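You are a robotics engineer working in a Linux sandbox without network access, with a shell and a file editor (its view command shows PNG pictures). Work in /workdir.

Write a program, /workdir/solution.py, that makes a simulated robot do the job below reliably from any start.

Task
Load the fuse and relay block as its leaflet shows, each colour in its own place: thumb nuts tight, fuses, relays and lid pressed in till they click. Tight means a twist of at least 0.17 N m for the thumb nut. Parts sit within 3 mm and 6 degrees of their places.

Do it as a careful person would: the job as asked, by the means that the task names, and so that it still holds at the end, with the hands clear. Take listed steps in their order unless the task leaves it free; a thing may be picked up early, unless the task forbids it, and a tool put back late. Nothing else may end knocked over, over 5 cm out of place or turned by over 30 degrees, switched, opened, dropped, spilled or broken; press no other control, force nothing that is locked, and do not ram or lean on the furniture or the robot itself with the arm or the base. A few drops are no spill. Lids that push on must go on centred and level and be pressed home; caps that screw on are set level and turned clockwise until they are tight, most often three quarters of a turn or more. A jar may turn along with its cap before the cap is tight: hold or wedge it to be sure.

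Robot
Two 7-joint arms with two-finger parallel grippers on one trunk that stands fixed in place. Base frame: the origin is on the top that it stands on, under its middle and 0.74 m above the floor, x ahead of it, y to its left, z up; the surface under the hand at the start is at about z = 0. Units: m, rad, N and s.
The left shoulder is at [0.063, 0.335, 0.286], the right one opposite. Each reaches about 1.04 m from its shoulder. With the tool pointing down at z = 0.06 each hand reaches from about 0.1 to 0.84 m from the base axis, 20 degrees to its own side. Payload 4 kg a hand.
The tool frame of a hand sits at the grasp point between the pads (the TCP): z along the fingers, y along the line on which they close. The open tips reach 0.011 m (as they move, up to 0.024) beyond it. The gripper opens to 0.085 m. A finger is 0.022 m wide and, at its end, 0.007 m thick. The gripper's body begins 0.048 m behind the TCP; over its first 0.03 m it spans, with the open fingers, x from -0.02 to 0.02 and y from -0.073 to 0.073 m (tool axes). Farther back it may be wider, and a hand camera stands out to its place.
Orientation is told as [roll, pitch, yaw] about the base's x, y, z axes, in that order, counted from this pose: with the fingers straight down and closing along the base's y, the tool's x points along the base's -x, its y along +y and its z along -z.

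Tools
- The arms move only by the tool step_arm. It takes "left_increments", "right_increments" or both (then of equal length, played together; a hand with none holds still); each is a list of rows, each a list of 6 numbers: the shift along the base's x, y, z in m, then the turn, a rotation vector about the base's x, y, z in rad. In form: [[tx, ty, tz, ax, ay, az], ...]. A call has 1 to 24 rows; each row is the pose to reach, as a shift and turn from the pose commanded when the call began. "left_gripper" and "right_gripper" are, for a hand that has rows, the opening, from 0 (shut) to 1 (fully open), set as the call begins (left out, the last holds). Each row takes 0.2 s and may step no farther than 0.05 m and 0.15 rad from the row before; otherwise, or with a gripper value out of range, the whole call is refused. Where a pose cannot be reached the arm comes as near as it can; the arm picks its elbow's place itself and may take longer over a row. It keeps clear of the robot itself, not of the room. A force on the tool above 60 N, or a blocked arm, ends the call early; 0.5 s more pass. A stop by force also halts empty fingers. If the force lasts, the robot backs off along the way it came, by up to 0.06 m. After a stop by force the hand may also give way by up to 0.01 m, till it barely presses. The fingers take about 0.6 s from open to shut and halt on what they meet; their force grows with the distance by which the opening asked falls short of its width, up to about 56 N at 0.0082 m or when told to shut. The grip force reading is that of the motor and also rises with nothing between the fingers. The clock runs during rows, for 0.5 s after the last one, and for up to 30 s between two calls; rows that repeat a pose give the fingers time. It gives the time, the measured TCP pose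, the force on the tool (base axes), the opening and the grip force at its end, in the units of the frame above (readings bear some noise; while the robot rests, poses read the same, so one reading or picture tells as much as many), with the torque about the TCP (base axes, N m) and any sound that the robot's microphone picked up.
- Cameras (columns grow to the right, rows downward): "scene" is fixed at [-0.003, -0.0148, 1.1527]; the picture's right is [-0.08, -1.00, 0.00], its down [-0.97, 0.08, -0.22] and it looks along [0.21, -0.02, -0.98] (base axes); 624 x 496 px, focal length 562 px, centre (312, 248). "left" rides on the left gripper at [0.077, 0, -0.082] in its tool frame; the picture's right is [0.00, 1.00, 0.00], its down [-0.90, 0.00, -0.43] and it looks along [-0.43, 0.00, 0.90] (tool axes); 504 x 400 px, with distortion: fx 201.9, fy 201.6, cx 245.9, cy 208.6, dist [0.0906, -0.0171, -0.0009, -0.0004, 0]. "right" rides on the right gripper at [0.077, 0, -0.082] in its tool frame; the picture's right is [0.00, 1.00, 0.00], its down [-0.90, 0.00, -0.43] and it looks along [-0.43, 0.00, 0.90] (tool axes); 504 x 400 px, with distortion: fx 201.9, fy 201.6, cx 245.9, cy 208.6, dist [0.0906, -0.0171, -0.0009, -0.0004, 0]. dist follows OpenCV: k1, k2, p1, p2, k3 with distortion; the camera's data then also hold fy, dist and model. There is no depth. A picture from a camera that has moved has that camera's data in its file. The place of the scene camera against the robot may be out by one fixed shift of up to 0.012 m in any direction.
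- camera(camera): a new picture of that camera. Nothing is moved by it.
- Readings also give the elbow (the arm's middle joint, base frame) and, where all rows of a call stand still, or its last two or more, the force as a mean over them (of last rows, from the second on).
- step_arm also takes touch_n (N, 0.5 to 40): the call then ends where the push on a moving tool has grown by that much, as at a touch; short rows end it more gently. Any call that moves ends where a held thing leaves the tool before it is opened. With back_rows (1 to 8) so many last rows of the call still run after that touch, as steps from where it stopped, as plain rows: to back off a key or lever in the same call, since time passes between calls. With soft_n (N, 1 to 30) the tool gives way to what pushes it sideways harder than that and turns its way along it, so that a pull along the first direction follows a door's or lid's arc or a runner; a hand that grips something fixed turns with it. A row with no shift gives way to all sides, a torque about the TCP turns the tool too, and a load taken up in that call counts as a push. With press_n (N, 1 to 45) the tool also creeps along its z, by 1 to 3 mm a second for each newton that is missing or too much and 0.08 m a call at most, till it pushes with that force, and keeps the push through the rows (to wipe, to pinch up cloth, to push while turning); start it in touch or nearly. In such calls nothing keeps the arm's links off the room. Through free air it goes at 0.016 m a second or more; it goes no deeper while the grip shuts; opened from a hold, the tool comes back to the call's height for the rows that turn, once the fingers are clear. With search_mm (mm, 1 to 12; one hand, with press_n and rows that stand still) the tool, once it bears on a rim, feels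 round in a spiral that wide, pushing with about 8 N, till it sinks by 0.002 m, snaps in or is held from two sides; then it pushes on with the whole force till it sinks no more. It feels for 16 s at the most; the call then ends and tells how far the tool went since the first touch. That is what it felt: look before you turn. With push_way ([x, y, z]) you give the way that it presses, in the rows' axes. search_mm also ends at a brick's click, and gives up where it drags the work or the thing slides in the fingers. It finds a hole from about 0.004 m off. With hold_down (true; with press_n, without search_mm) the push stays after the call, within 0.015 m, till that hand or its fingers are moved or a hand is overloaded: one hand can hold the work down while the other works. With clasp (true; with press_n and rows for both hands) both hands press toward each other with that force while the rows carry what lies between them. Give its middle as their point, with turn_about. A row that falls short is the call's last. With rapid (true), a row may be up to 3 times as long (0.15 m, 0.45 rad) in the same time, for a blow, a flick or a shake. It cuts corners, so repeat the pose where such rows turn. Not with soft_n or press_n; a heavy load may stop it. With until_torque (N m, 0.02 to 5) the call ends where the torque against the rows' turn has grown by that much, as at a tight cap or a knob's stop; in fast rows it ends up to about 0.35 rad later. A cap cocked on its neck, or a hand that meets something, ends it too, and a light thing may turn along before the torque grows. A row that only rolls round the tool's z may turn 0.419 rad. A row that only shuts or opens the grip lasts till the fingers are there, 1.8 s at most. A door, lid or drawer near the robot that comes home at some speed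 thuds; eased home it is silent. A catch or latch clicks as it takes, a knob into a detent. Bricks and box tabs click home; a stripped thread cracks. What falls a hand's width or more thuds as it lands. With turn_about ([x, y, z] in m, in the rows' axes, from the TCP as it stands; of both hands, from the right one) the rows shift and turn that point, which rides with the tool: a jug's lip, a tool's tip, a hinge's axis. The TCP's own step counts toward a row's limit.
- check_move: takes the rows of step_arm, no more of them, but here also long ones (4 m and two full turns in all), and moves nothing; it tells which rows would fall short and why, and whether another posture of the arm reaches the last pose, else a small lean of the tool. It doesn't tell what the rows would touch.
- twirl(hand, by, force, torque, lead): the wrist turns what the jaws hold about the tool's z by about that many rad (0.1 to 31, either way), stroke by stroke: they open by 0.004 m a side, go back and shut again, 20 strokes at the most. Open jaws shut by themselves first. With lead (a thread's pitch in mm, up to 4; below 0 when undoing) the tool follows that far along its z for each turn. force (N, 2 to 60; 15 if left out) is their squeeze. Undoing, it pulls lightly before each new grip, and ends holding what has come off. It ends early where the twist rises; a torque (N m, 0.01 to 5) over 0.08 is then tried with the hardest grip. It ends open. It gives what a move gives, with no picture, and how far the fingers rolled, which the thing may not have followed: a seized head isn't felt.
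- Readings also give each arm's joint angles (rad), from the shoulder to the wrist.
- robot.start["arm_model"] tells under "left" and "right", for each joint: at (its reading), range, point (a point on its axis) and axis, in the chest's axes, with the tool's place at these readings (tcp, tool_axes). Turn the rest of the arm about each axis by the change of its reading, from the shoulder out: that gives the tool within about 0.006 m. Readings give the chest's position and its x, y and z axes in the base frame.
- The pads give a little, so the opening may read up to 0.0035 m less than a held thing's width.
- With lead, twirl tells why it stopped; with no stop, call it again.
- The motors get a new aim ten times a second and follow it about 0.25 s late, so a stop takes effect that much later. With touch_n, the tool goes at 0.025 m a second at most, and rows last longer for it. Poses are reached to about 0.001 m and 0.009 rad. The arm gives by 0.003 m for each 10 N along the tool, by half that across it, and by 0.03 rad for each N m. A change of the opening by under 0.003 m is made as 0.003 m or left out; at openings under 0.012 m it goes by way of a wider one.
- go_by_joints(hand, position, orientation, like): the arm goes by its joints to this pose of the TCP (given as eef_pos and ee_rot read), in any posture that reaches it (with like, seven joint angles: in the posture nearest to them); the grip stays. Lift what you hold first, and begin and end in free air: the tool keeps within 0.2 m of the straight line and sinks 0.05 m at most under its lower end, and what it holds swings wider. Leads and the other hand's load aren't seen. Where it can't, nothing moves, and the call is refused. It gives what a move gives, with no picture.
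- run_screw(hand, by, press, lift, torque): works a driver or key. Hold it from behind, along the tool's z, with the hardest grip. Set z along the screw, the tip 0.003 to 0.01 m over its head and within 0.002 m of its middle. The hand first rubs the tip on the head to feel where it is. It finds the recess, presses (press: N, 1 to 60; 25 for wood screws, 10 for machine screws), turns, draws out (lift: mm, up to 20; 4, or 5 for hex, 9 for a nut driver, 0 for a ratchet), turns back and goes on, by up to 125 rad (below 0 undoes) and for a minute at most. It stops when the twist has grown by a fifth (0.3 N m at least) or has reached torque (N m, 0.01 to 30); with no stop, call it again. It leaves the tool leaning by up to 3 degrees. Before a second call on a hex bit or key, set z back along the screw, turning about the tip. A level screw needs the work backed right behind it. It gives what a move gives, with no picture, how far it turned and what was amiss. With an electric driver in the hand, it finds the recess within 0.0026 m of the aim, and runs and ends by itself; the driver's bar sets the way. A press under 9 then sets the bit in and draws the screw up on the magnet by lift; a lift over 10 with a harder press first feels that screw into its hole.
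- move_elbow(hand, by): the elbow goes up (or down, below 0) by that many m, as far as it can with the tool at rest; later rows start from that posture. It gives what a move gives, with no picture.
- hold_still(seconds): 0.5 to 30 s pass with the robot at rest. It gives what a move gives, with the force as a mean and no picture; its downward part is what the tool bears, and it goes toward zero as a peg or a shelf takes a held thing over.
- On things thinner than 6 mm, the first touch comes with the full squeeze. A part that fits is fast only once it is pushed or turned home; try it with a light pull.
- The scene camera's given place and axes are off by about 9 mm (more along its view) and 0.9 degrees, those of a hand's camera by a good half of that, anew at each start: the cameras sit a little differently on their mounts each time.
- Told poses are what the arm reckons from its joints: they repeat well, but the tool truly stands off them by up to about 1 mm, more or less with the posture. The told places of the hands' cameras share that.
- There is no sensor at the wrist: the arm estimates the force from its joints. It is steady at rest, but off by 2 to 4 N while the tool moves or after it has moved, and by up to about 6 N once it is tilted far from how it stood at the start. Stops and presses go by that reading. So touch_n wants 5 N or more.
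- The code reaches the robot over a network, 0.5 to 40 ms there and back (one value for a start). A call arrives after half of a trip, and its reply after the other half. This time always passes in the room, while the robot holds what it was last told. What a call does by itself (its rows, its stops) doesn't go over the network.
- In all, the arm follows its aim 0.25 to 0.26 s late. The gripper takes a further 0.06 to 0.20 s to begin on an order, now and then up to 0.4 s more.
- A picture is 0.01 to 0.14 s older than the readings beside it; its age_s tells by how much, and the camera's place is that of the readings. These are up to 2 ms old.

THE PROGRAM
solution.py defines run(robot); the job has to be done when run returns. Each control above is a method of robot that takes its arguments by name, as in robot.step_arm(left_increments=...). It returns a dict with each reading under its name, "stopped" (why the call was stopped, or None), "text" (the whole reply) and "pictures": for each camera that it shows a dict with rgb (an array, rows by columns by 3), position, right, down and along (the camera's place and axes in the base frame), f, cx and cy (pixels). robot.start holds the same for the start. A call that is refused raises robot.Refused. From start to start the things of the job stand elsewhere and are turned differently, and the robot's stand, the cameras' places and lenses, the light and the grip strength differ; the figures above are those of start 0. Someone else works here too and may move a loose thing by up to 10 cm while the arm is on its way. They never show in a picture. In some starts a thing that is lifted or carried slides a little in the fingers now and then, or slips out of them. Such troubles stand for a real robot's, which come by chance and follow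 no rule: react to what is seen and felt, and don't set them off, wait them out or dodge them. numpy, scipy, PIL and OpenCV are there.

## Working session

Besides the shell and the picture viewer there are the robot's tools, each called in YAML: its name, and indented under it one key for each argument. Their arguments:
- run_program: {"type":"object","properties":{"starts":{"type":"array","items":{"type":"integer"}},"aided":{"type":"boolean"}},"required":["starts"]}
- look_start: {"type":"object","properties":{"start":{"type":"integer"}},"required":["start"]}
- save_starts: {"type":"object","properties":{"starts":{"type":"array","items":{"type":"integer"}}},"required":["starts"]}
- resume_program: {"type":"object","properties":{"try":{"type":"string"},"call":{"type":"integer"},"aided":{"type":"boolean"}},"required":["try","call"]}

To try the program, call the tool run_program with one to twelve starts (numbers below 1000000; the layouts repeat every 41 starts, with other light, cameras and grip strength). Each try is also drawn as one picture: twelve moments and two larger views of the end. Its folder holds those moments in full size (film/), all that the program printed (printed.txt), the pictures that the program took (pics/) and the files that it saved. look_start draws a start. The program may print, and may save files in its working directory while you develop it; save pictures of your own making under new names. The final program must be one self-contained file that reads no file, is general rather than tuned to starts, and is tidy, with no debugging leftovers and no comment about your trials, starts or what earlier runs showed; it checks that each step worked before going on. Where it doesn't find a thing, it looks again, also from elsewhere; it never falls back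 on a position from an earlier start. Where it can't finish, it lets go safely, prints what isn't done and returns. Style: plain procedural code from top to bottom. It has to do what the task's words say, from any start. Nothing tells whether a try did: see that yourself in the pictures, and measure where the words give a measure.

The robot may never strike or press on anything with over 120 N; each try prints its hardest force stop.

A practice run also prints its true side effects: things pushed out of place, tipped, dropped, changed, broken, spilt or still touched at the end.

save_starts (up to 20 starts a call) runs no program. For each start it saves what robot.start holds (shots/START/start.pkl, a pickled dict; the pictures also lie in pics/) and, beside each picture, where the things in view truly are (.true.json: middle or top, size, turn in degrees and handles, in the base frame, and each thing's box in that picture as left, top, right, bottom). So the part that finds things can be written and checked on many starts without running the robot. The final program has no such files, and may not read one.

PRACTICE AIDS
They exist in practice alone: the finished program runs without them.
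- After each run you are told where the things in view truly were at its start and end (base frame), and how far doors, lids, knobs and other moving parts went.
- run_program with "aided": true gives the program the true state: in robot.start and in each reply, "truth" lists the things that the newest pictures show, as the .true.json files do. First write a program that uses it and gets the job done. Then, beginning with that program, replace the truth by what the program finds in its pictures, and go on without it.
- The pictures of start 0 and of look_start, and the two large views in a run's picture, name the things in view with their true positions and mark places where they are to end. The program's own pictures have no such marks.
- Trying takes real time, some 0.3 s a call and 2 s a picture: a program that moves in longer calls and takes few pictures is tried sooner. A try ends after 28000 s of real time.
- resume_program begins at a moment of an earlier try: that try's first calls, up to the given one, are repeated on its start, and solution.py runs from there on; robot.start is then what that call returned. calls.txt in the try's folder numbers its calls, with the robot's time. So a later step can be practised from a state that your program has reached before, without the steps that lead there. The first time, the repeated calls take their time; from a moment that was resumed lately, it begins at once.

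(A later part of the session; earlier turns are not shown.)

run_program:
  starts: [269,264,280,281,282,283,285,286]
  aided: true

```text
start 269: the program ran to its end; ended at 2133 s after 1025 calls; force stops 0; side effects: none; picture: runs/046_start269/film.png
truly, at the start (base frame, m): main fuse middle [0.166, 0.315, 0.007], turned -137.0 degrees; maxi fuse middle [0.132, -0.244, 0.005], turned 109.0 degrees; maxi fuse middle [0.194, -0.188, 0.005], turned -152.0 degrees; maxi fuse middle [0.563, -0.313, 0.005], turned -18.0 degrees; maxi fuse middle [0.454, -0.383, 0.005], turned 76.0 degrees; maxi fuse middle [0.349, -0.405, 0.005], turned 122.0 degrees; maxi fuse middle [0.404, -0.106, 0.005], turned -169.0 degrees; maxi fuse middle [0.483, 0.074, 0.005], turned -166.0 degrees; maxi fuse middle [0.122, -0.014, 0.005], turned 128.0 degrees; plug-in relay middle [0.467, 0.003, 0.011], turned -147.0 degrees; plug-in relay middle [0.476, -0.11, 0.011], turned 129.0 degrees; plug-in relay middle [0.153, -0.119, 0.011], turned -32.0 degrees; plug-in relay middle [0.323, -0.107, 0.011], turned -15.0 degrees; plug-in relay middle [0.601, -0.202, 0.011], turned 87.0 degrees; plug-in relay middle [0.542, -0.222, 0.011], turned 40.0 degrees; thumb nut middle [0.212, 0.187, 0.013], turned -103.0 degrees
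truly, at the end (base frame, m): main fuse middle [0.378, 0.112, 0.059], turned -90.0 degrees; maxi fuse middle [0.32, 0.105, 0.042], turned -90.0 degrees; maxi fuse middle [0.274, 0.133, 0.042], turned -90.0 degrees; maxi fuse middle [0.274, 0.105, 0.042], turned -90.0 degrees; maxi fuse middle [0.274, 0.077, 0.042], turned 90.0 degrees; maxi fuse middle [0.32, 0.161, 0.042], turned -90.0 degrees; maxi fuse middle [0.32, 0.133, 0.041], turned -90.0 degrees; maxi fuse middle [0.274, 0.161, 0.041], turned -90.0 degrees; maxi fuse middle [0.32, 0.077, 0.041], turned -90.0 degrees; plug-in relay middle [0.276, 0.02, 0.046], turned -90.0 degrees; plug-in relay middle [0.276, -0.03, 0.046], turned -90.0 degrees; plug-in relay middle [0.374, -0.03, 0.046], turned -90.0 degrees; plug-in relay middle [0.325, -0.03, 0.046], turned -90.0 degrees; plug-in relay middle [0.374, 0.02, 0.046], turned 90.0 degrees; plug-in relay middle [0.325, 0.021, 0.046], turned -90.0 degrees; thumb nut middle [0.377, 0.137, 0.066], turned 146.0 degrees
The block is loaded and its lid is on.

start 264: the program ran to its end; ended at 1465 s after 629 calls; force stops 0; side effects: none; picture: runs/046_start264/film.png
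truly, at the start (base frame, m): main fuse middle [0.395, 0.239, 0.007], turned -2.0 degrees; maxi fuse middle [0.306, -0.454, 0.005], turned -19.0 degrees; maxi fuse middle [0.305, -0.132, 0.006], turned -165.0 degrees; maxi fuse middle [0.493, -0.167, 0.005], turned -170.0 degrees; maxi fuse middle [0.463, -0.005, 0.005], turned -28.0 degrees; maxi fuse middle [0.547, -0.35, 0.005], turned 155.0 degrees; maxi fuse middle [0.196, -0.003, 0.005], turned 118.0 degrees; maxi fuse middle [0.441, -0.119, 0.005], turned 95.0 degrees; maxi fuse middle [0.193, -0.387, 0.005], turned -65.0 degrees; plug-in relay middle [0.467, 0.074, 0.011], turned -29.0 degrees; plug-in relay middle [0.463, -0.072, 0.011], turned 62.0 degrees; plug-in relay middle [0.356, -0.135, 0.013], turned -108.0 degrees; plug-in relay middle [0.093, -0.234, 0.011], turned -48.0 degrees; plug-in relay middle [0.616, -0.286, 0.011], turned -161.0 degrees; plug-in relay middle [0.435, -0.173, 0.011], turned -33.0 degrees; thumb nut middle [0.187, 0.376, 0.013], turned -110.0 degrees
truly, at the end (base frame, m): main fuse middle [0.377, 0.061, 0.059], turned 90.0 degrees; maxi fuse middle [0.274, 0.111, 0.042], turned -90.0 degrees; maxi fuse middle [0.32, 0.111, 0.042], turned -90.0 degrees; maxi fuse middle [0.493, -0.167, 0.005], turned -170.0 degrees; maxi fuse middle [0.32, 0.083, 0.042], turned -90.0 degrees; maxi fuse middle [0.274, 0.083, 0.042], turned 90.0 degrees; maxi fuse middle [0.196, -0.003, 0.005], turned 118.0 degrees; maxi fuse middle [0.32, 0.055, 0.042], turned -90.0 degrees; maxi fuse middle [0.32, 0.027, 0.043], turned 90.0 degrees; plug-in relay middle [0.467, 0.074, 0.011], turned -29.0 degrees; plug-in relay middle [0.463, -0.072, 0.011], turned 62.0 degrees; plug-in relay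 middle [0.356, -0.135, 0.013], turned -108.0 degrees; plug-in relay middle [0.093, -0.234, 0.011], turned -48.0 degrees; plug-in relay middle [0.616, -0.286, 0.011], turned -161.0 degrees; plug-in relay middle [0.435, -0.173, 0.011], turned -33.0 degrees; thumb nut middle [0.377, 0.036, 0.066], turned -177.0 degrees
CRASH
Gave up on load_block: TypeError("'NoneType' object is not subscriptable")
Not done: yellow fuse, blue fuse, black relay, purple relay, purple relay, teal relay, teal relay, black relay, grey lid

start 280: the program ran to its end; ended at 319 s after 187 calls; force stops 0; side effects: none; picture: runs/046_start280/film.png
truly, at the start (base frame, m): maxi fuse middle [0.11, -0.09, 0.005], turned 86.0 degrees; maxi fuse middle [0.147, -0.21, 0.005], turned 102.0 degrees; maxi fuse middle [0.18, 0.068, 0.005], turned 88.0 degrees; maxi fuse middle [0.199, 0.166, 0.005], turned -107.0 degrees; maxi fuse middle [0.437, 0.127, 0.005], turned 154.0 degrees; maxi fuse middle [0.201, -0.138, 0.005], turned 110.0 degrees; maxi fuse middle [0.236, -0.029, 0.005], turned -125.0 degrees; plug-in relay middle [0.151, -0.018, 0.011], turned 166.0 degrees; plug-in relay middle [0.394, -0.294, 0.011], turned -82.0 degrees; plug-in relay middle [0.484, 0.224, 0.011], turned -77.0 degrees; plug-in relay middle [0.441, 0.018, 0.011], turned -179.0 degrees; plug-in relay middle [0.543, -0.104, 0.011], turned 130.0 degrees; plug-in relay middle [0.563, -0.18, 0.011], turned 117.0 degrees; thumb nut middle [0.229, 0.334, 0.013], turned -67.0 degrees; thumb nut middle [0.153, 0.326, 0.013], turned 156.0 degrees; fuse block lid middle [0.456, 0.517, 0.036], turned -170.0 degrees
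truly, at the end (base frame, m): main fuse middle [0.377, 0.211, 0.059], turned -91.0 degrees; maxi fuse middle [0.11, -0.09, 0.005], turned 86.0 degrees; maxi fuse middle [0.147, -0.21, 0.005], turned 102.0 degrees; maxi fuse middle [0.18, 0.068, 0.005], turned 88.0 degrees; maxi fuse middle [0.201, -0.138, 0.005], turned 110.0 degrees; maxi fuse middle [0.236, -0.029, 0.005], turned -125.0 degrees; plug-in relay middle [0.151, -0.018, 0.011], turned 166.0 degrees; plug-in relay middle [0.394, -0.294, 0.011], turned -82.0 degrees; plug-in relay middle [0.484, 0.224, 0.011], turned -77.0 degrees; plug-in relay middle [0.441, 0.018, 0.011], turned -179.0 degrees; plug-in relay middle [0.543, -0.104, 0.011], turned 130.0 degrees; plug-in relay middle [0.563, -0.18, 0.011], turned 117.0 degrees; thumb nut middle [0.229, 0.334, 0.013], turned -67.0 degrees; thumb nut middle [0.153, 0.326, 0.013], turned 156.0 degrees; fuse block lid middle [0.456, 0.517, 0.036], turned -170.0 degrees
CRASH
Gave up on load_block: TypeError("'NoneType' object is not subscriptable")
Not done: red thumb nut, red thumb nut, green fuse, blue fuse, red fuse, yellow fuse, red fuse, green fuse, yellow fuse, blue fuse, black relay, purple relay, purple relay, teal relay, teal relay, black relay, grey lid

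start 281: the program ran to its end; ended at 727 s after 213 calls; force stops 0; side effects: none; picture: runs/046_start281/film.png
truly, at the start (base frame, m): main fuse middle [0.237, 0.259, 0.007], turned 82.0 degrees; maxi fuse middle [0.554, -0.361, 0.005], turned 88.0 degrees; maxi fuse middle [0.428, -0.42, 0.005], turned -14.0 degrees; maxi fuse middle [0.22, 0.078, 0.005], turned -140.0 degrees; maxi fuse middle [0.426, -0.02, 0.005], turned -90.0 degrees; maxi fuse middle [0.098, -0.248, 0.005], turned -81.0 degrees; maxi fuse middle [0.159, -0.128, 0.005], turned 19.0 degrees; maxi fuse middle [0.218, -0.085, 0.005], turned -73.0 degrees; maxi fuse middle [0.469, -0.104, 0.005], turned 120.0 degrees; plug-in relay middle [0.152, -0.051, 0.011], turned -149.0 degrees; plug-in relay middle [0.279, -0.397, 0.011], turned -70.0 degrees; plug-in relay middle [0.354, -0.399, 0.011], turned -122.0 degrees; plug-in relay middle [0.626, -0.217, 0.011], turned 66.0 degrees; plug-in relay middle [0.538, -0.265, 0.011], turned 160.0 degrees; plug-in relay middle [0.5, 0.08, 0.011], turned -74.0 degrees; thumb nut middle [0.252, 0.405, 0.013], turned -89.0 degrees
truly, at the end (base frame, m): main fuse middle [0.378, 0.112, 0.059], turned 90.0 degrees; maxi fuse middle [0.554, -0.361, 0.005], turned 88.0 degrees; maxi fuse middle [0.428, -0.42, 0.005], turned -14.0 degrees; maxi fuse middle [0.22, 0.078, 0.005], turned -140.0 degrees; maxi fuse middle [0.426, -0.02, 0.005], turned -90.0 degrees; maxi fuse middle [0.098, -0.248, 0.005], turned -81.0 degrees; maxi fuse middle [0.159, -0.128, 0.005], turned 19.0 degrees; maxi fuse middle [0.218, -0.085, 0.005], turned -73.0 degrees; maxi fuse middle [0.469, -0.104, 0.005], turned 120.0 degrees; plug-in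 relay middle [0.152, -0.051, 0.011], turned -149.0 degrees; plug-in relay middle [0.279, -0.397, 0.011], turned -70.0 degrees; plug-in relay middle [0.354, -0.399, 0.011], turned -122.0 degrees; plug-in relay middle [0.626, -0.217, 0.011], turned 66.0 degrees; plug-in relay middle [0.538, -0.265, 0.011], turned 160.0 degrees; plug-in relay middle [0.5, 0.08, 0.011], turned -74.0 degrees; thumb nut middle [0.377, 0.086, 0.066], turned 100.0 degrees
CRASH
Gave up on load_block: TypeError("'NoneType' object is not subscriptable")
Not done: green fuse, blue fuse, red fuse, yellow fuse, red fuse, green fuse, yellow fuse, blue fuse, black relay, purple relay, purple relay, teal relay, teal relay, black relay, grey lid

start 282: the program ran to its end; ended at 1974 s after 913 calls; force stops 0; side effects: none; picture: runs/046_start282/film.png
truly, at the start (base frame, m): main fuse middle [0.468, 0.175, 0.007], turned 52.0 degrees; maxi fuse middle [0.422, -0.098, 0.005], turned 56.0 degrees; maxi fuse middle [0.661, -0.275, 0.005], turned 1.0 degrees; maxi fuse middle [0.356, -0.377, 0.005], turned 135.0 degrees; maxi fuse middle [0.252, -0.085, 0.005], turned -168.0 degrees; maxi fuse middle [0.376, -0.295, 0.005], turned -2.0 degrees; maxi fuse middle [0.174, 0.011, 0.005], turned 10.0 degrees; maxi fuse middle [0.473, 0.085, 0.005], turned -104.0 degrees; plug-in relay middle [0.188, -0.044, 0.011], turned 81.0 degrees; plug-in relay middle [0.253, -0.44, 0.011], turned 39.0 degrees; plug-in relay middle [0.459, -0.386, 0.011], turned 95.0 degrees; plug-in relay middle [0.101, -0.082, 0.011], turned -61.0 degrees; plug-in relay middle [0.183, -0.125, 0.011], turned -145.0 degrees; plug-in relay middle [0.489, -0.065, 0.011], turned 64.0 degrees; thumb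 nut middle [0.32, 0.258, 0.013], turned 144.0 degrees; fuse block lid middle [0.46, 0.436, 0.036], turned 87.0 degrees
truly, at the end (base frame, m): main fuse middle [0.377, 0.112, 0.059], turned -90.0 degrees; maxi fuse middle [0.32, 0.105, 0.042], turned -90.0 degrees; maxi fuse middle [0.32, 0.161, 0.041], turned -90.0 degrees; maxi fuse middle [0.274, 0.105, 0.041], turned -90.0 degrees; maxi fuse middle [0.274, 0.077, 0.042], turned -90.0 degrees; maxi fuse middle [0.274, 0.133, 0.041], turned 90.0 degrees; maxi fuse middle [0.32, 0.133, 0.041], turned -90.0 degrees; maxi fuse middle [0.274, 0.161, 0.042], turned -90.0 degrees; maxi fuse middle [0.32, 0.077, 0.042], turned 90.0 degrees; plug-in relay middle [0.325, -0.03, 0.046], turned -90.0 degrees; plug-in relay middle [0.374, 0.02, 0.046], turned -90.0 degrees; plug-in relay middle [0.325, 0.02, 0.046], turned 90.0 degrees; plug-in relay middle [0.276, 0.02, 0.046], turned -90.0 degrees; plug-in relay middle [0.183, -0.125, 0.011], turned -145.0 degrees; plug-in relay middle [0.374, -0.03, 0.046], turned -90.0 degrees; thumb nut middle [0.377, 0.086, 0.066], turned -14.0 degrees
CRASH
Gave up on load_block: TypeError("'NoneType' object is not subscriptable")
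Not done: black relay, grey lid

start 283: the program ran to its end; ended at 1072 s after 422 calls; force stops 0; side effects: none; picture: runs/046_start283/film.png
truly, at the start (base frame, m): main fuse middle [0.078, 0.205, 0.007], turned -113.0 degrees; maxi fuse middle [0.561, -0.382, 0.005], turned 112.0 degrees; maxi fuse middle [0.076, -0.051, 0.005], turned 106.0 degrees; maxi fuse middle [0.366, 0.164, 0.005], turned -84.0 degrees; maxi fuse middle [0.434, -0.135, 0.005], turned 9.0 degrees; maxi fuse middle [0.094, -0.184, 0.005], turned -40.0 degrees; maxi fuse middle [0.368, -0.138, 0.005], turned 35.0 degrees; maxi fuse middle [0.489, -0.26, 0.005], turned -40.0 degrees; maxi fuse middle [0.152, -0.112, 0.005], turned -19.0 degrees; plug-in relay middle [0.44, -0.02, 0.011], turned -7.0 degrees; plug-in relay middle [0.345, -0.425, 0.011], turned 64.0 degrees; plug-in relay middle [0.195, -0.435, 0.011], turned 144.0 degrees; plug-in relay middle [0.378, -0.024, 0.011], turned -165.0 degrees; plug-in relay middle [0.554, -0.285, 0.011], turned -39.0 degrees; plug-in relay middle [0.241, -0.133, 0.011], turned -114.0 degrees; thumb nut middle [0.114, 0.016, 0.013], turned -89.0 degrees
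truly, at the end (base frame, m): main fuse middle [0.327, 0.061, 0.059], turned -90.0 degrees; maxi fuse middle [0.561, -0.382, 0.005], turned 112.0 degrees; maxi fuse middle [0.076, -0.051, 0.005], turned 106.0 degrees; maxi fuse middle [0.366, 0.164, 0.005], turned -84.0 degrees; maxi fuse middle [0.434, -0.135, 0.005], turned 9.0 degrees; maxi fuse middle [0.094, -0.184, 0.005], turned -40.0 degrees; maxi fuse middle [0.368, -0.138, 0.005], turned 35.0 degrees; maxi fuse middle [0.489, -0.26, 0.005], turned -40.0 degrees; maxi fuse middle [0.152, -0.112, 0.005], turned -19.0 degrees; plug-in relay middle [0.44, -0.02, 0.011], turned -7.0 degrees; plug-in relay middle [0.345, -0.425, 0.011], turned 64.0 degrees; plug-in relay middle [0.195, -0.435, 0.011], turned 144.0 degrees; plug-in relay middle [0.378, -0.024, 0.011], turned -165.0 degrees; plug-in relay middle [0.554, -0.285, 0.011], turned -39.0 degrees; plug-in relay middle [0.241, -0.133, 0.011], turned -114.0 degrees; thumb nut middle [0.327, 0.036, 0.066], turned -114.0 degrees
CRASH
Gave up on load_block: TypeError("'NoneType' object is not subscriptable")
Not done: green fuse, blue fuse, red fuse, yellow fuse, red fuse, green fuse, yellow fuse, blue fuse, black relay, purple relay, purple relay, teal relay, teal relay, black relay, grey lid

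start 285: the program ran to its end; ended at 2272 s after 1065 calls; force stops 0; side effects: none; picture: runs/046_start285/film.png
truly, at the start (base frame, m): main fuse middle [0.171, 0.207, 0.007], turned -47.0 degrees; maxi fuse middle [0.198, 0.135, 0.005], turned 115.0 degrees; maxi fuse middle [0.311, -0.405, 0.005], turned -71.0 degrees; maxi fuse middle [0.346, 0.236, 0.005], turned -11.0 degrees; maxi fuse middle [0.47, -0.425, 0.005], turned 22.0 degrees; maxi fuse middle [0.166, -0.365, 0.005], turned -163.0 degrees; maxi fuse middle [0.197, 0.028, 0.005], turned 100.0 degrees; maxi fuse middle [0.329, -0.099, 0.005], turned -1.0 degrees; plug-in relay middle [0.483, 0.053, 0.011], turned 157.0 degrees; plug-in relay middle [0.63, -0.208, 0.011], turned 22.0 degrees; plug-in relay middle [0.588, -0.327, 0.011], turned -109.0 degrees; plug-in relay middle [0.477, -0.017, 0.011], turned 22.0 degrees; plug-in relay middle [0.247, -0.413, 0.011], turned -134.0 degrees; plug-in relay middle [0.545, -0.244, 0.011], turned -15.0 degrees; thumb nut middle [0.158, 0.348, 0.013], turned -52.0 degrees; fuse block lid middle [0.401, 0.452, 0.036], turned 133.0 degrees
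truly, at the end (base frame, m): main fuse middle [0.378, 0.111, 0.059], turned 90.0 degrees; maxi fuse middle [0.32, 0.105, 0.042], turned -90.0 degrees; maxi fuse middle [0.32, 0.161, 0.041], turned -90.0 degrees; maxi fuse middle [0.32, 0.077, 0.041], turned -90.0 degrees; maxi fuse middle [0.32, 0.133, 0.042], turned -90.0 degrees; maxi fuse middle [0.274, 0.133, 0.041], turned -90.0 degrees; maxi fuse middle [0.274, 0.077, 0.042], turned -90.0 degrees; maxi fuse middle [0.274, 0.161, 0.042], turned -90.0 degrees; maxi fuse middle [0.274, 0.105, 0.042], turned -90.0 degrees; plug-in relay middle [0.276, 0.02, 0.046], turned -90.0 degrees; plug-in relay middle [0.374, 0.02, 0.046], turned -90.0 degrees; plug-in relay middle [0.374, -0.03, 0.046], turned -90.0 degrees; plug-in relay middle [0.325, -0.029, 0.046], turned -90.0 degrees; plug-in relay middle [0.276, -0.03, 0.046], turned -90.0 degrees; plug-in relay middle [0.325, 0.02, 0.046], turned -90.0 degrees; thumb nut middle [0.377, 0.137, 0.066], turned -11.0 degrees
The block is loaded and its lid is on.

start 286: the program ran to its end; ended at 2103 s after 999 calls; force stops 0; side effects: none; picture: runs/046_start286/film.png
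truly, at the start (base frame, m): main fuse middle [0.441, 0.094, 0.007], turned -74.0 degrees; maxi fuse middle [0.145, -0.428, 0.005], turned -119.0 degrees; maxi fuse middle [0.39, -0.483, 0.005], turned 47.0 degrees; maxi fuse middle [0.18, -0.188, 0.005], turned -40.0 degrees; maxi fuse middle [0.309, -0.204, 0.005], turned -73.0 degrees; maxi fuse middle [0.144, -0.333, 0.005], turned -13.0 degrees; maxi fuse middle [0.428, -0.157, 0.005], turned -176.0 degrees; maxi fuse middle [0.246, -0.477, 0.005], turned -109.0 degrees; maxi fuse middle [0.561, -0.42, 0.005], turned -63.0 degrees; plug-in relay middle [0.153, -0.111, 0.011], turned 32.0 degrees; plug-in relay middle [0.623, -0.301, 0.011], turned -155.0 degrees; plug-in relay middle [0.49, -0.147, 0.011], turned 92.0 degrees; plug-in relay middle [0.642, -0.385, 0.011], turned 93.0 degrees; plug-in relay middle [0.152, -0.255, 0.011], turned -136.0 degrees; plug-in relay middle [0.314, -0.511, 0.011], turned 92.0 degrees; thumb nut middle [0.19, 0.301, 0.013], turned 172.0 degrees
truly, at the end (base frame, m): main fuse middle [0.377, 0.012, 0.059], turned -91.0 degrees; maxi fuse middle [0.32, 0.005, 0.042], turned 90.0 degrees; maxi fuse middle [0.274, 0.033, 0.042], turned -90.0 degrees; maxi fuse middle [0.274, 0.005, 0.042], turned -90.0 degrees; maxi fuse middle [0.274, -0.023, 0.042], turned -90.0 degrees; maxi fuse middle [0.32, 0.061, 0.041], turned -90.0 degrees; maxi fuse middle [0.32, 0.033, 0.042], turned -90.0 degrees; maxi fuse middle [0.274, 0.061, 0.042], turned -90.0 degrees; maxi fuse middle [0.32, -0.023, 0.042], turned 90.0 degrees; plug-in relay middle [0.325, -0.129, 0.046], turned -90.0 degrees; plug-in relay middle [0.374, -0.079, 0.046], turned -90.0 degrees; plug-in relay middle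 [0.325, -0.08, 0.046], turned -90.0 degrees; plug-in relay middle [0.276, -0.08, 0.046], turned -90.0 degrees; plug-in relay middle [0.276, -0.129, 0.046], turned -90.0 degrees; plug-in relay middle [0.374, -0.129, 0.046], turned -90.0 degrees; thumb nut middle [0.377, -0.014, 0.066], turned -77.0 degrees
The block is loaded and its lid is on.
```

```bash
cd /workdir && for s in 264 280 281 282 283; do echo "## $s"; grep -B4 "Traceback" runs/046_start$s/trace.txt | head -4 | cut -c1-150; grep -B8 "^TypeError" runs/046_start$s/trace.txt | cut -c1-170; done
```

```text
## 264
[1446 c614]     push from 4.3 to -0.1 F [-1.4, -1.8, 13.7] drift [0.4, 0.8] 0.014
[1448 c617]    MOVED fuse yellow [0.493, -0.167, 0.004] [-0.042, 0.027, 0.0]
[1448 c617] == yellow fuse [-51.0, 45.0]
[1461 c627]   !lost yellow fuse [450.8, -139.3, 4.5] False
    look_closer(robot, part)
    ~~~~~~~~~~~^^^^^^^^^^^^^
  File "solution.py", line 2044, in g
    if after: after(r,b,*a,**k)
              ~~~~~^^^^^^^^^^^^
  File "solution.py", line 2077, in <lambda>
    wrapfn('look_closer',lambda r,b,robot,part: T('  closer',pdesc(part['pose']),true_near(LOG[-1],part['kind'],part['pose'][0])))
                                                                                                                ~~~~~~~~~~~~^^^
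TypeError: 'NoneType' object is not subscriptable
## 280
[277 c163]   !lost red thumb nut [195.3, 316.9, 12.5] False
[277 c163]   !take failed
[293 c174]   looked for red thumb nut [152.5, 326.7, 12.5] up[0.0, 0.0, 1.0] None true-bel [0.5, -0.7, 0.5] tilt 0 yaw 156.0
[312 c184]   !lost red thumb nut [77.2, 266.4, 12.5] False
    look_closer(robot, part)
    ~~~~~~~~~~~^^^^^^^^^^^^^
  File "solution.py", line 2044, in g
    if after: after(r,b,*a,**k)
              ~~~~~^^^^^^^^^^^^
  File "solution.py", line 2077, in <lambda>
    wrapfn('look_closer',lambda r,b,robot,part: T('  closer',pdesc(part['pose']),true_near(LOG[-1],part['kind'],part['pose'][0])))
                                                                                                                ~~~~~~~~~~~~^^^
TypeError: 'NoneType' object is not subscriptable
## 281
[708 c201]    MOVED fuse green [0.096, -0.248, 0.004] [0.03, -0.042, 0.0]
[708 c201]    MOVED fuse green [0.429, -0.42, 0.004] [-0.013, -0.006, 0.0]
[708 c201] == green fuse [-5.0, 101.0]
[717 c210]   !lost green fuse [126.7, -290.5, 4.5] False
    look_closer(robot, part)
    ~~~~~~~~~~~^^^^^^^^^^^^^
  File "solution.py", line 2044, in g
    if after: after(r,b,*a,**k)
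              ~~~~~^^^^^^^^^^^^
  File "solution.py", line 2077, in <lambda>
    wrapfn('look_closer',lambda r,b,robot,part: T('  closer',pdesc(part['pose']),true_near(LOG[-1],part['kind'],part['pose'][0])))
                                                                                                                ~~~~~~~~~~~~^^^
TypeError: 'NoneType' object is not subscriptable
## 282
[1936 c891]       step p [275.0, 20.7, 94.7] F [-1.2, -0.5, 1.6] w 0.0 | stopped in row 11 (left hand): TOUCH
[1946 c895]     push from 6.5 to 0.5 F [-0.8, -0.3, 37.0] drift [0.0, 0.1] 0.014
[1950 c899] == black relay [-49.0, -89.7]
[1967 c910]   !lost black relay [216.7, -167.0, 11.0] False
    look_closer(robot, part)
    ~~~~~~~~~~~^^^^^^^^^^^^^
  File "solution.py", line 2044, in g
    if after: after(r,b,*a,**k)
              ~~~~~^^^^^^^^^^^^
  File "solution.py", line 2077, in <lambda>
    wrapfn('look_closer',lambda r,b,robot,part: T('  closer',pdesc(part['pose']),true_near(LOG[-1],part['kind'],part['pose'][0])))
                                                                                                                ~~~~~~~~~~~~^^^
TypeError: 'NoneType' object is not subscriptable
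## 283
[1040 c400]    MOVED fuse green [0.094, -0.185, 0.004] [-0.023, 0.095, 0.0]
[1040 c400] == green fuse [-5.0, 101.0]
[1053 c410]   closer [75.8, -50.7, 4.5] up[1.0, 0.0, 0.0] true-bel [0.2, -0.3, 0.5] tilt 90 yaw 106.0
[1065 c419]   !lost green fuse [70.5, -89.4, 4.5] False
    look_closer(robot, part)
    ~~~~~~~~~~~^^^^^^^^^^^^^
  File "solution.py", line 2044, in g
    if after: after(r,b,*a,**k)
              ~~~~~^^^^^^^^^^^^
  File "solution.py", line 2077, in <lambda>
    wrapfn('look_closer',lambda r,b,robot,part: T('  closer',pdesc(part['pose']),true_near(LOG[-1],part['kind'],part['pose'][0])))
                                                                                                                ~~~~~~~~~~~~^^^
TypeError: 'NoneType' object is not subscriptable
```

```bash
cd /workdir && ls && cat src/x_log.py && cat build.sh && ls runs | tail -20
```

```text
__pycache__
an.sh
build.sh
cols.npy
conf.py
corr0_right.npy
crop.py
ds.py
ed.py
hs.py
ins.py
lg.py
lid.sh
m2.py
mkset.py
mont.py
moved.py
mv.py
off.py
p1.py
p2.py
p3.py
p4.py
p5.py
p6.py
p7.py
p8.py
p9.py
pics
res.sh
runs
seg.sh
sets
shots
slips.py
solution.py
src
start0
steps.py
t1.py
t10.py
t11.py
t12.py
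t13.py
t14.py
t15.py
t16.py
t17.py
t18.py
t19.py
t2.py
t20.py
t21.py
t22.py
t23.py
t24.py
t25.py
t26.py
t27.py
t28.py
t29.py
t3.py
t30.py
t31.py
t32.py
t33.py
t34.py
t35.py
t36.py
t37.py
t38.py
t39.py
t4.py
t40.py
t41.py
t42.py
t43.py
t44.py
t45.py
t46.py
t47.py
t48.py
t49.py
t5.py
t50.py
t51.py
t52.py
t53.py
t54.py
t55.py
t56.py
t57.py
t58.py
t59.py
t6.py
t60.py
t61.py
t62.py
t63.py
t64.py
t65.py
t66.py
t67.py
t68.py
t69.py
t7.py
t70.py
t71.py
t72.py
t73.py
t74.py
t75.py
t8.py
t9.py
takes.py
v
vis.py
w.py
zz.py
import pickle, time, traceback
LOG=[]; _out=open('trace.txt','w'); TAG=['']; SNAPS=[]; FAILS=[]
def _f(x):
    if isinstance(x,np.ndarray): return np.round(x,3).tolist()
    if isinstance(x,(float,np.floating)): return round(float(x),4)
    return x
def T(*a): print('[%.0f c%d]'%(now.get('time',0),CALLS[0]),*[_f(x) for x in a],file=_out,flush=True)
def mm(x): return (np.asarray(x)*1e3).round(1).tolist()
CALLS=[0]; LASTFILL=[0]
import copy
def state(): return copy.deepcopy(dict(mount=mount,white=white,block=block,shoulder=shoulder,fixtures=fixtures,parts=parts,held=held,now={k:v for k,v in now.items() if k not in('pictures',)}))
_snap=snap
def snap(robot,name):
    r=robot.camera(camera=name); v=view_of(name,r['pictures'][name]); v['truth']=r.get('truth'); v['tag']=TAG[0]; v['time']=now['time']; v['q']=now.get(name+'_joint angles')
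    v['state']=copy.deepcopy(dict(parts=parts,held=held)); LOG.append(dict(v,rgb=cv2.imencode('.jpg',v['rgb'][...,::-1],[cv2.IMWRITE_JPEG_QUALITY,98,cv2.IMWRITE_JPEG_SAMPLING_FACTOR,cv2.IMWRITE_JPEG_SAMPLING_FACTOR_444])[1])); return v
def dump(**extra):
    pickle.dump(dict(snaps=SNAPS,fails=FAILS,**state(),**extra),open('log.pkl','wb'))
    for k in range(0,len(LOG),50): pickle.dump(LOG[k:k+50],open('views%03d.pkl'%(k//50),'wb'))
def restore(path,call=None):
    L=pickle.load(open(path,'rb'))
    S=L if call is None else [s for c,s in L['snaps'] if c==call][-1]
    for k in ('mount','white','block','shoulder','fixtures','held'): globals()[k].clear(); globals()[k].update(S.get(k,{}))
    parts[:]=[dict(dict(done=False,laid_out=False),**p) for p in S.get('parts',[])]; CALLS[0]=call or 0
    return L
def R(h,label=''):
    t=now['text'].replace('the force on the tool changed by as much as was asked','TOUCH').split('; the commanded pose')[0]; i=[l for l in t.split('\n') if not any(l.startswith(p) for p in ('left_','right_','time','chest','left joints','right joints','stops so'))]
    T(label,'p',mm(now[h+'_eef_pos']),'F',now[h+'_contact_force'],'w',mm(now[h+'_gripper_width']),'|',' '.join(i)[:300])
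def wrapfn(name,after=None,before=None):
    f=globals()[name]
    def g(*a,**k):
        b=before(*a,**k) if before else None
        r=f(*a,**k)
        if after: after(r,b,*a,**k)
        return r
    globals()[name]=g
def true_near(view,kind,p):
    c=[t for t in view.get('truth') or [] if t['name']=={'fuse':'maxi fuse','relay':'plug-in relay','lid':'fuse block lid'}.get(kind,kind)]
    if not c: return ''
    t=min(c,key=lambda t:length(p-t['centre']))
    return 'true-bel %s tilt %s yaw %s'%(mm(t['centre']-p),t['tilt'],t['yaw'])
def pname(p): return p['colour']+' '+p['kind']
def pdesc(pose): return '%s up%s'%(mm(pose[0]),pose[1][2].round(2).tolist()) if pose else None
def arm_can_follow(robot,hand,path):
    rows = rows_for(tool_pose(hand), path)
    keep = np.unique(np.linspace(len(rows) - 1, 0, 24, endpoint=False).round().astype(int))
    try: reply = robot.check_move(**{hand + "_increments": rows[keep].tolist()})
    except robot.Refused as e: T('    refused',e); return False
    bad=any("fall short" in name for name in reply)
    if bad: T('    short',hand,path[0][-1],arm_terms(hand,pick_out(path,-1)).round(2),reply['text'][:200].replace('\n',' '))
    return not bad
wrapfn('travel',lambda r,b,robot,hand,goal,*a,**k: r or FAILS.append((state(),hand,goal,a)) or T('   !travel failed',hand,goal[0],now['stopped'],np.round(now[hand+'_joint angles'],2)))
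wrapfn('unwind',lambda r,b,robot,hand: T('    unwind',hand,b,np.round(now[hand+'_joint angles'],2)),lambda robot,hand: np.round(now[hand+'_joint angles'],2))
wrapfn('step',lambda r,b,robot,hand,rows,*a,**k: (r['stopped'] or ('heard' in r['text'] and 'heard: snap' not in r['text']) or 'search_mm' in k) and R(hand,'      step'))
def _tag(name):
    def b(*a,**k): TAG[0]=name
    return b
for _n in ('calibrate','survey','read_leaflet','close_ups','take','set_down','set_in'): wrapfn(_n,None,_tag({'calibrate':'cal','read_leaflet':'leaflet'}.get(_n,_n)))
def _fo(robot,kind,colour,pl): SNAPS.append((CALLS[0],state())); T('==',colour,kind,mm(pl[:2]))
wrapfn('fit_one',lambda r,b,*a: r or T('!! FAILED'),_fo)
wrapfn('take_stock',lambda r,b,*a: (T(r),[T('  ',pname(p),pdesc(p['pose']),p.get('fill')) for p in parts]))
wrapfn('take',lambda r,b,robot,part,plan: r or T('  !take failed'),lambda robot,part,plan: T('  take',plan['hand'],'stage' if 'spot' in plan else 'direct',pdesc(part['pose']),'v%.1f w%.0f gap%.0f tilt%.0f'%(plan['value'],plan['width']*1e3,plan['gap']*1e3,np.degrees(np.arccos(np.clip(-tools_for(part['pose'],plan)[1][2,2],-1,1))))))
wrapfn('refit',lambda r,b,part,view,guess: (guess is part['pose'] or r[1]>LASTFILL[0]+.05) and (LASTFILL.__setitem__(0,r[1]) or 1) and T('    refit',mm(r[0][0]-part['pose'][0]),'%.1fdeg fill %.2f'%(np.degrees(gap_between(r[0],part['pose'])[1]),r[1]),true_near(view,part['kind'],r[0][0])))
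wrapfn('lose',lambda r,b,part,near,dropped=False: T('  !lost',pname(part),mm(near),dropped))
wrapfn('look_for',lambda r,b,robot,part: T('  looked for',pname(part),pdesc(part['pose']),part.get('fill'),part['pose'] and true_near(LOG[-1],part['kind'],part['pose'][0])))
wrapfn('set_down',lambda r,b,robot,hand,spot: T('    set down',r,mm(spot[0]),b['pose'] and mm(b['pose'][0]-spot[0])),lambda robot,hand,spot: held[hand]['part'])
wrapfn('look_closer',lambda r,b,robot,part: T('  closer',pdesc(part['pose']),true_near(LOG[-1],part['kind'],part['pose'][0])))
wrapfn('put_aside',None,lambda *a: T('  !put aside'))
wrapfn('make_room',None,lambda *a: T('  !make room'))
def _bs(robot,hand,goal):
    w=chain(tool_pose(hand),held[hand]['pose'])
    T('    held: seen',[0,0,0],'0mrad',true_near(dict(truth=now.get('truth')),held[hand]['part']['kind'],w[0]))
wrapfn('feel_way_in',None,_bs)
wrapfn('feel_way_in',lambda r,b,robot,hand,goal: T('    in' if r else '  !not in',mm(tool_pose(hand)[0]-goal[0])))
wrapfn('tighten',lambda r,b,robot,hand,*a: (R(hand,'    tight True' if r else '  !not tight')))
wrapfn('push',lambda r,b,robot,hand,home: T('    push' if r else '  !push failed','from',mm(b[0][2]-home),'to',mm(tool_pose(hand)[0][2]-home),'F',now[hand+'_contact_force'],'drift',mm(tool_pose(hand)[0]-b[0])[:2],round(float(gap_between(b,tool_pose(hand))[1]),3)),lambda robot,hand,home: tool_pose(hand))
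wrapfn('nudge_plan',lambda r,b,part: T('  !nudge',pname(part),pdesc(part['pose']),r and (r[0],mm(r[1][0]),r[1][1][:,2].round(2).tolist(),mm(r[2]))))
class Counted:
    def __init__(s,r): s.r=r; s.start=r.start; s.Refused=r.Refused
    def __getattr__(s,n):
        f=getattr(s.r,n)
        def g(**k):
            CALLS[0]+=1; r=f(**k)
            if 'leant' in r['text']: T('  !LEANT',n,[l for l in r['text'].split('\n') if 'leant' in l],r.get('left_elbow'),r.get('right_elbow'))
            for h in HANDS:
                if h+'_elbow' in r and n!='camera' and (k.get('hand')==h or h+'_increments' in k):
                    d=rod_distance(np.array(r[h+'_elbow']),MAST)
                    if d<.11 or n=='move_elbow': T('  !elbow',n,h,mm(d),np.round(r[h+'_joint angles'],2),mm(r[h+'_eef_pos']))
            if n=='twirl': T('      twirl',r.get('fingers rolled'),mm(r[k['hand']+'_eef_pos']),r['stopped'],r[k['hand']+'_wrist_torque'])
            return r
        return g
#!/bin/bash
cd /workdir; { for f in src/[0-8]*.py; do cat $f; echo; echo; done; cat ${@:-src/90_run.py}; } > solution.py; python3 -m py_compile solution.py
045_start226
045_start227
045_start228
045_start229
045_start230
045_start231
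045_start233
045_start235
045_start236
045_start237
045_start238
045_start243
046_start264
046_start269
046_start280
046_start281
046_start282
046_start283
046_start285
046_start286
```

```bash
cd /workdir; wc -l src/*.py
```

```text
   120 src/00_head.py
    81 src/10_geometry.py
   119 src/20_clearance.py
   193 src/30_motion.py
   144 src/40_camera.py
   154 src/45_block.py
    96 src/50_shapes.py
   281 src/55_fit.py
    72 src/60_leaflet.py
   240 src/65_grips.py
   230 src/70_handling.py
   167 src/80_fitting.py
    90 src/90_run.py
    37 src/x_base.py
    20 src/x_drop.py
    16 src/x_e10.py
     6 src/x_e11.py
    17 src/x_e12.py
    13 src/x_e13.py
    35 src/x_e2.py
    23 src/x_e3.py
    19 src/x_e4.py
    50 src/x_e5.py
    18 src/x_e6.py
    45 src/x_e7.py
    15 src/x_e8.py
    15 src/x_e9.py
    41 src/x_h.py
    20 src/x_lid.py
    90 src/x_log.py
    10 src/x_move.py
    14 src/x_res.py
    12 src/x_run.py
     1 src/x_stock.py
  2504 total
```

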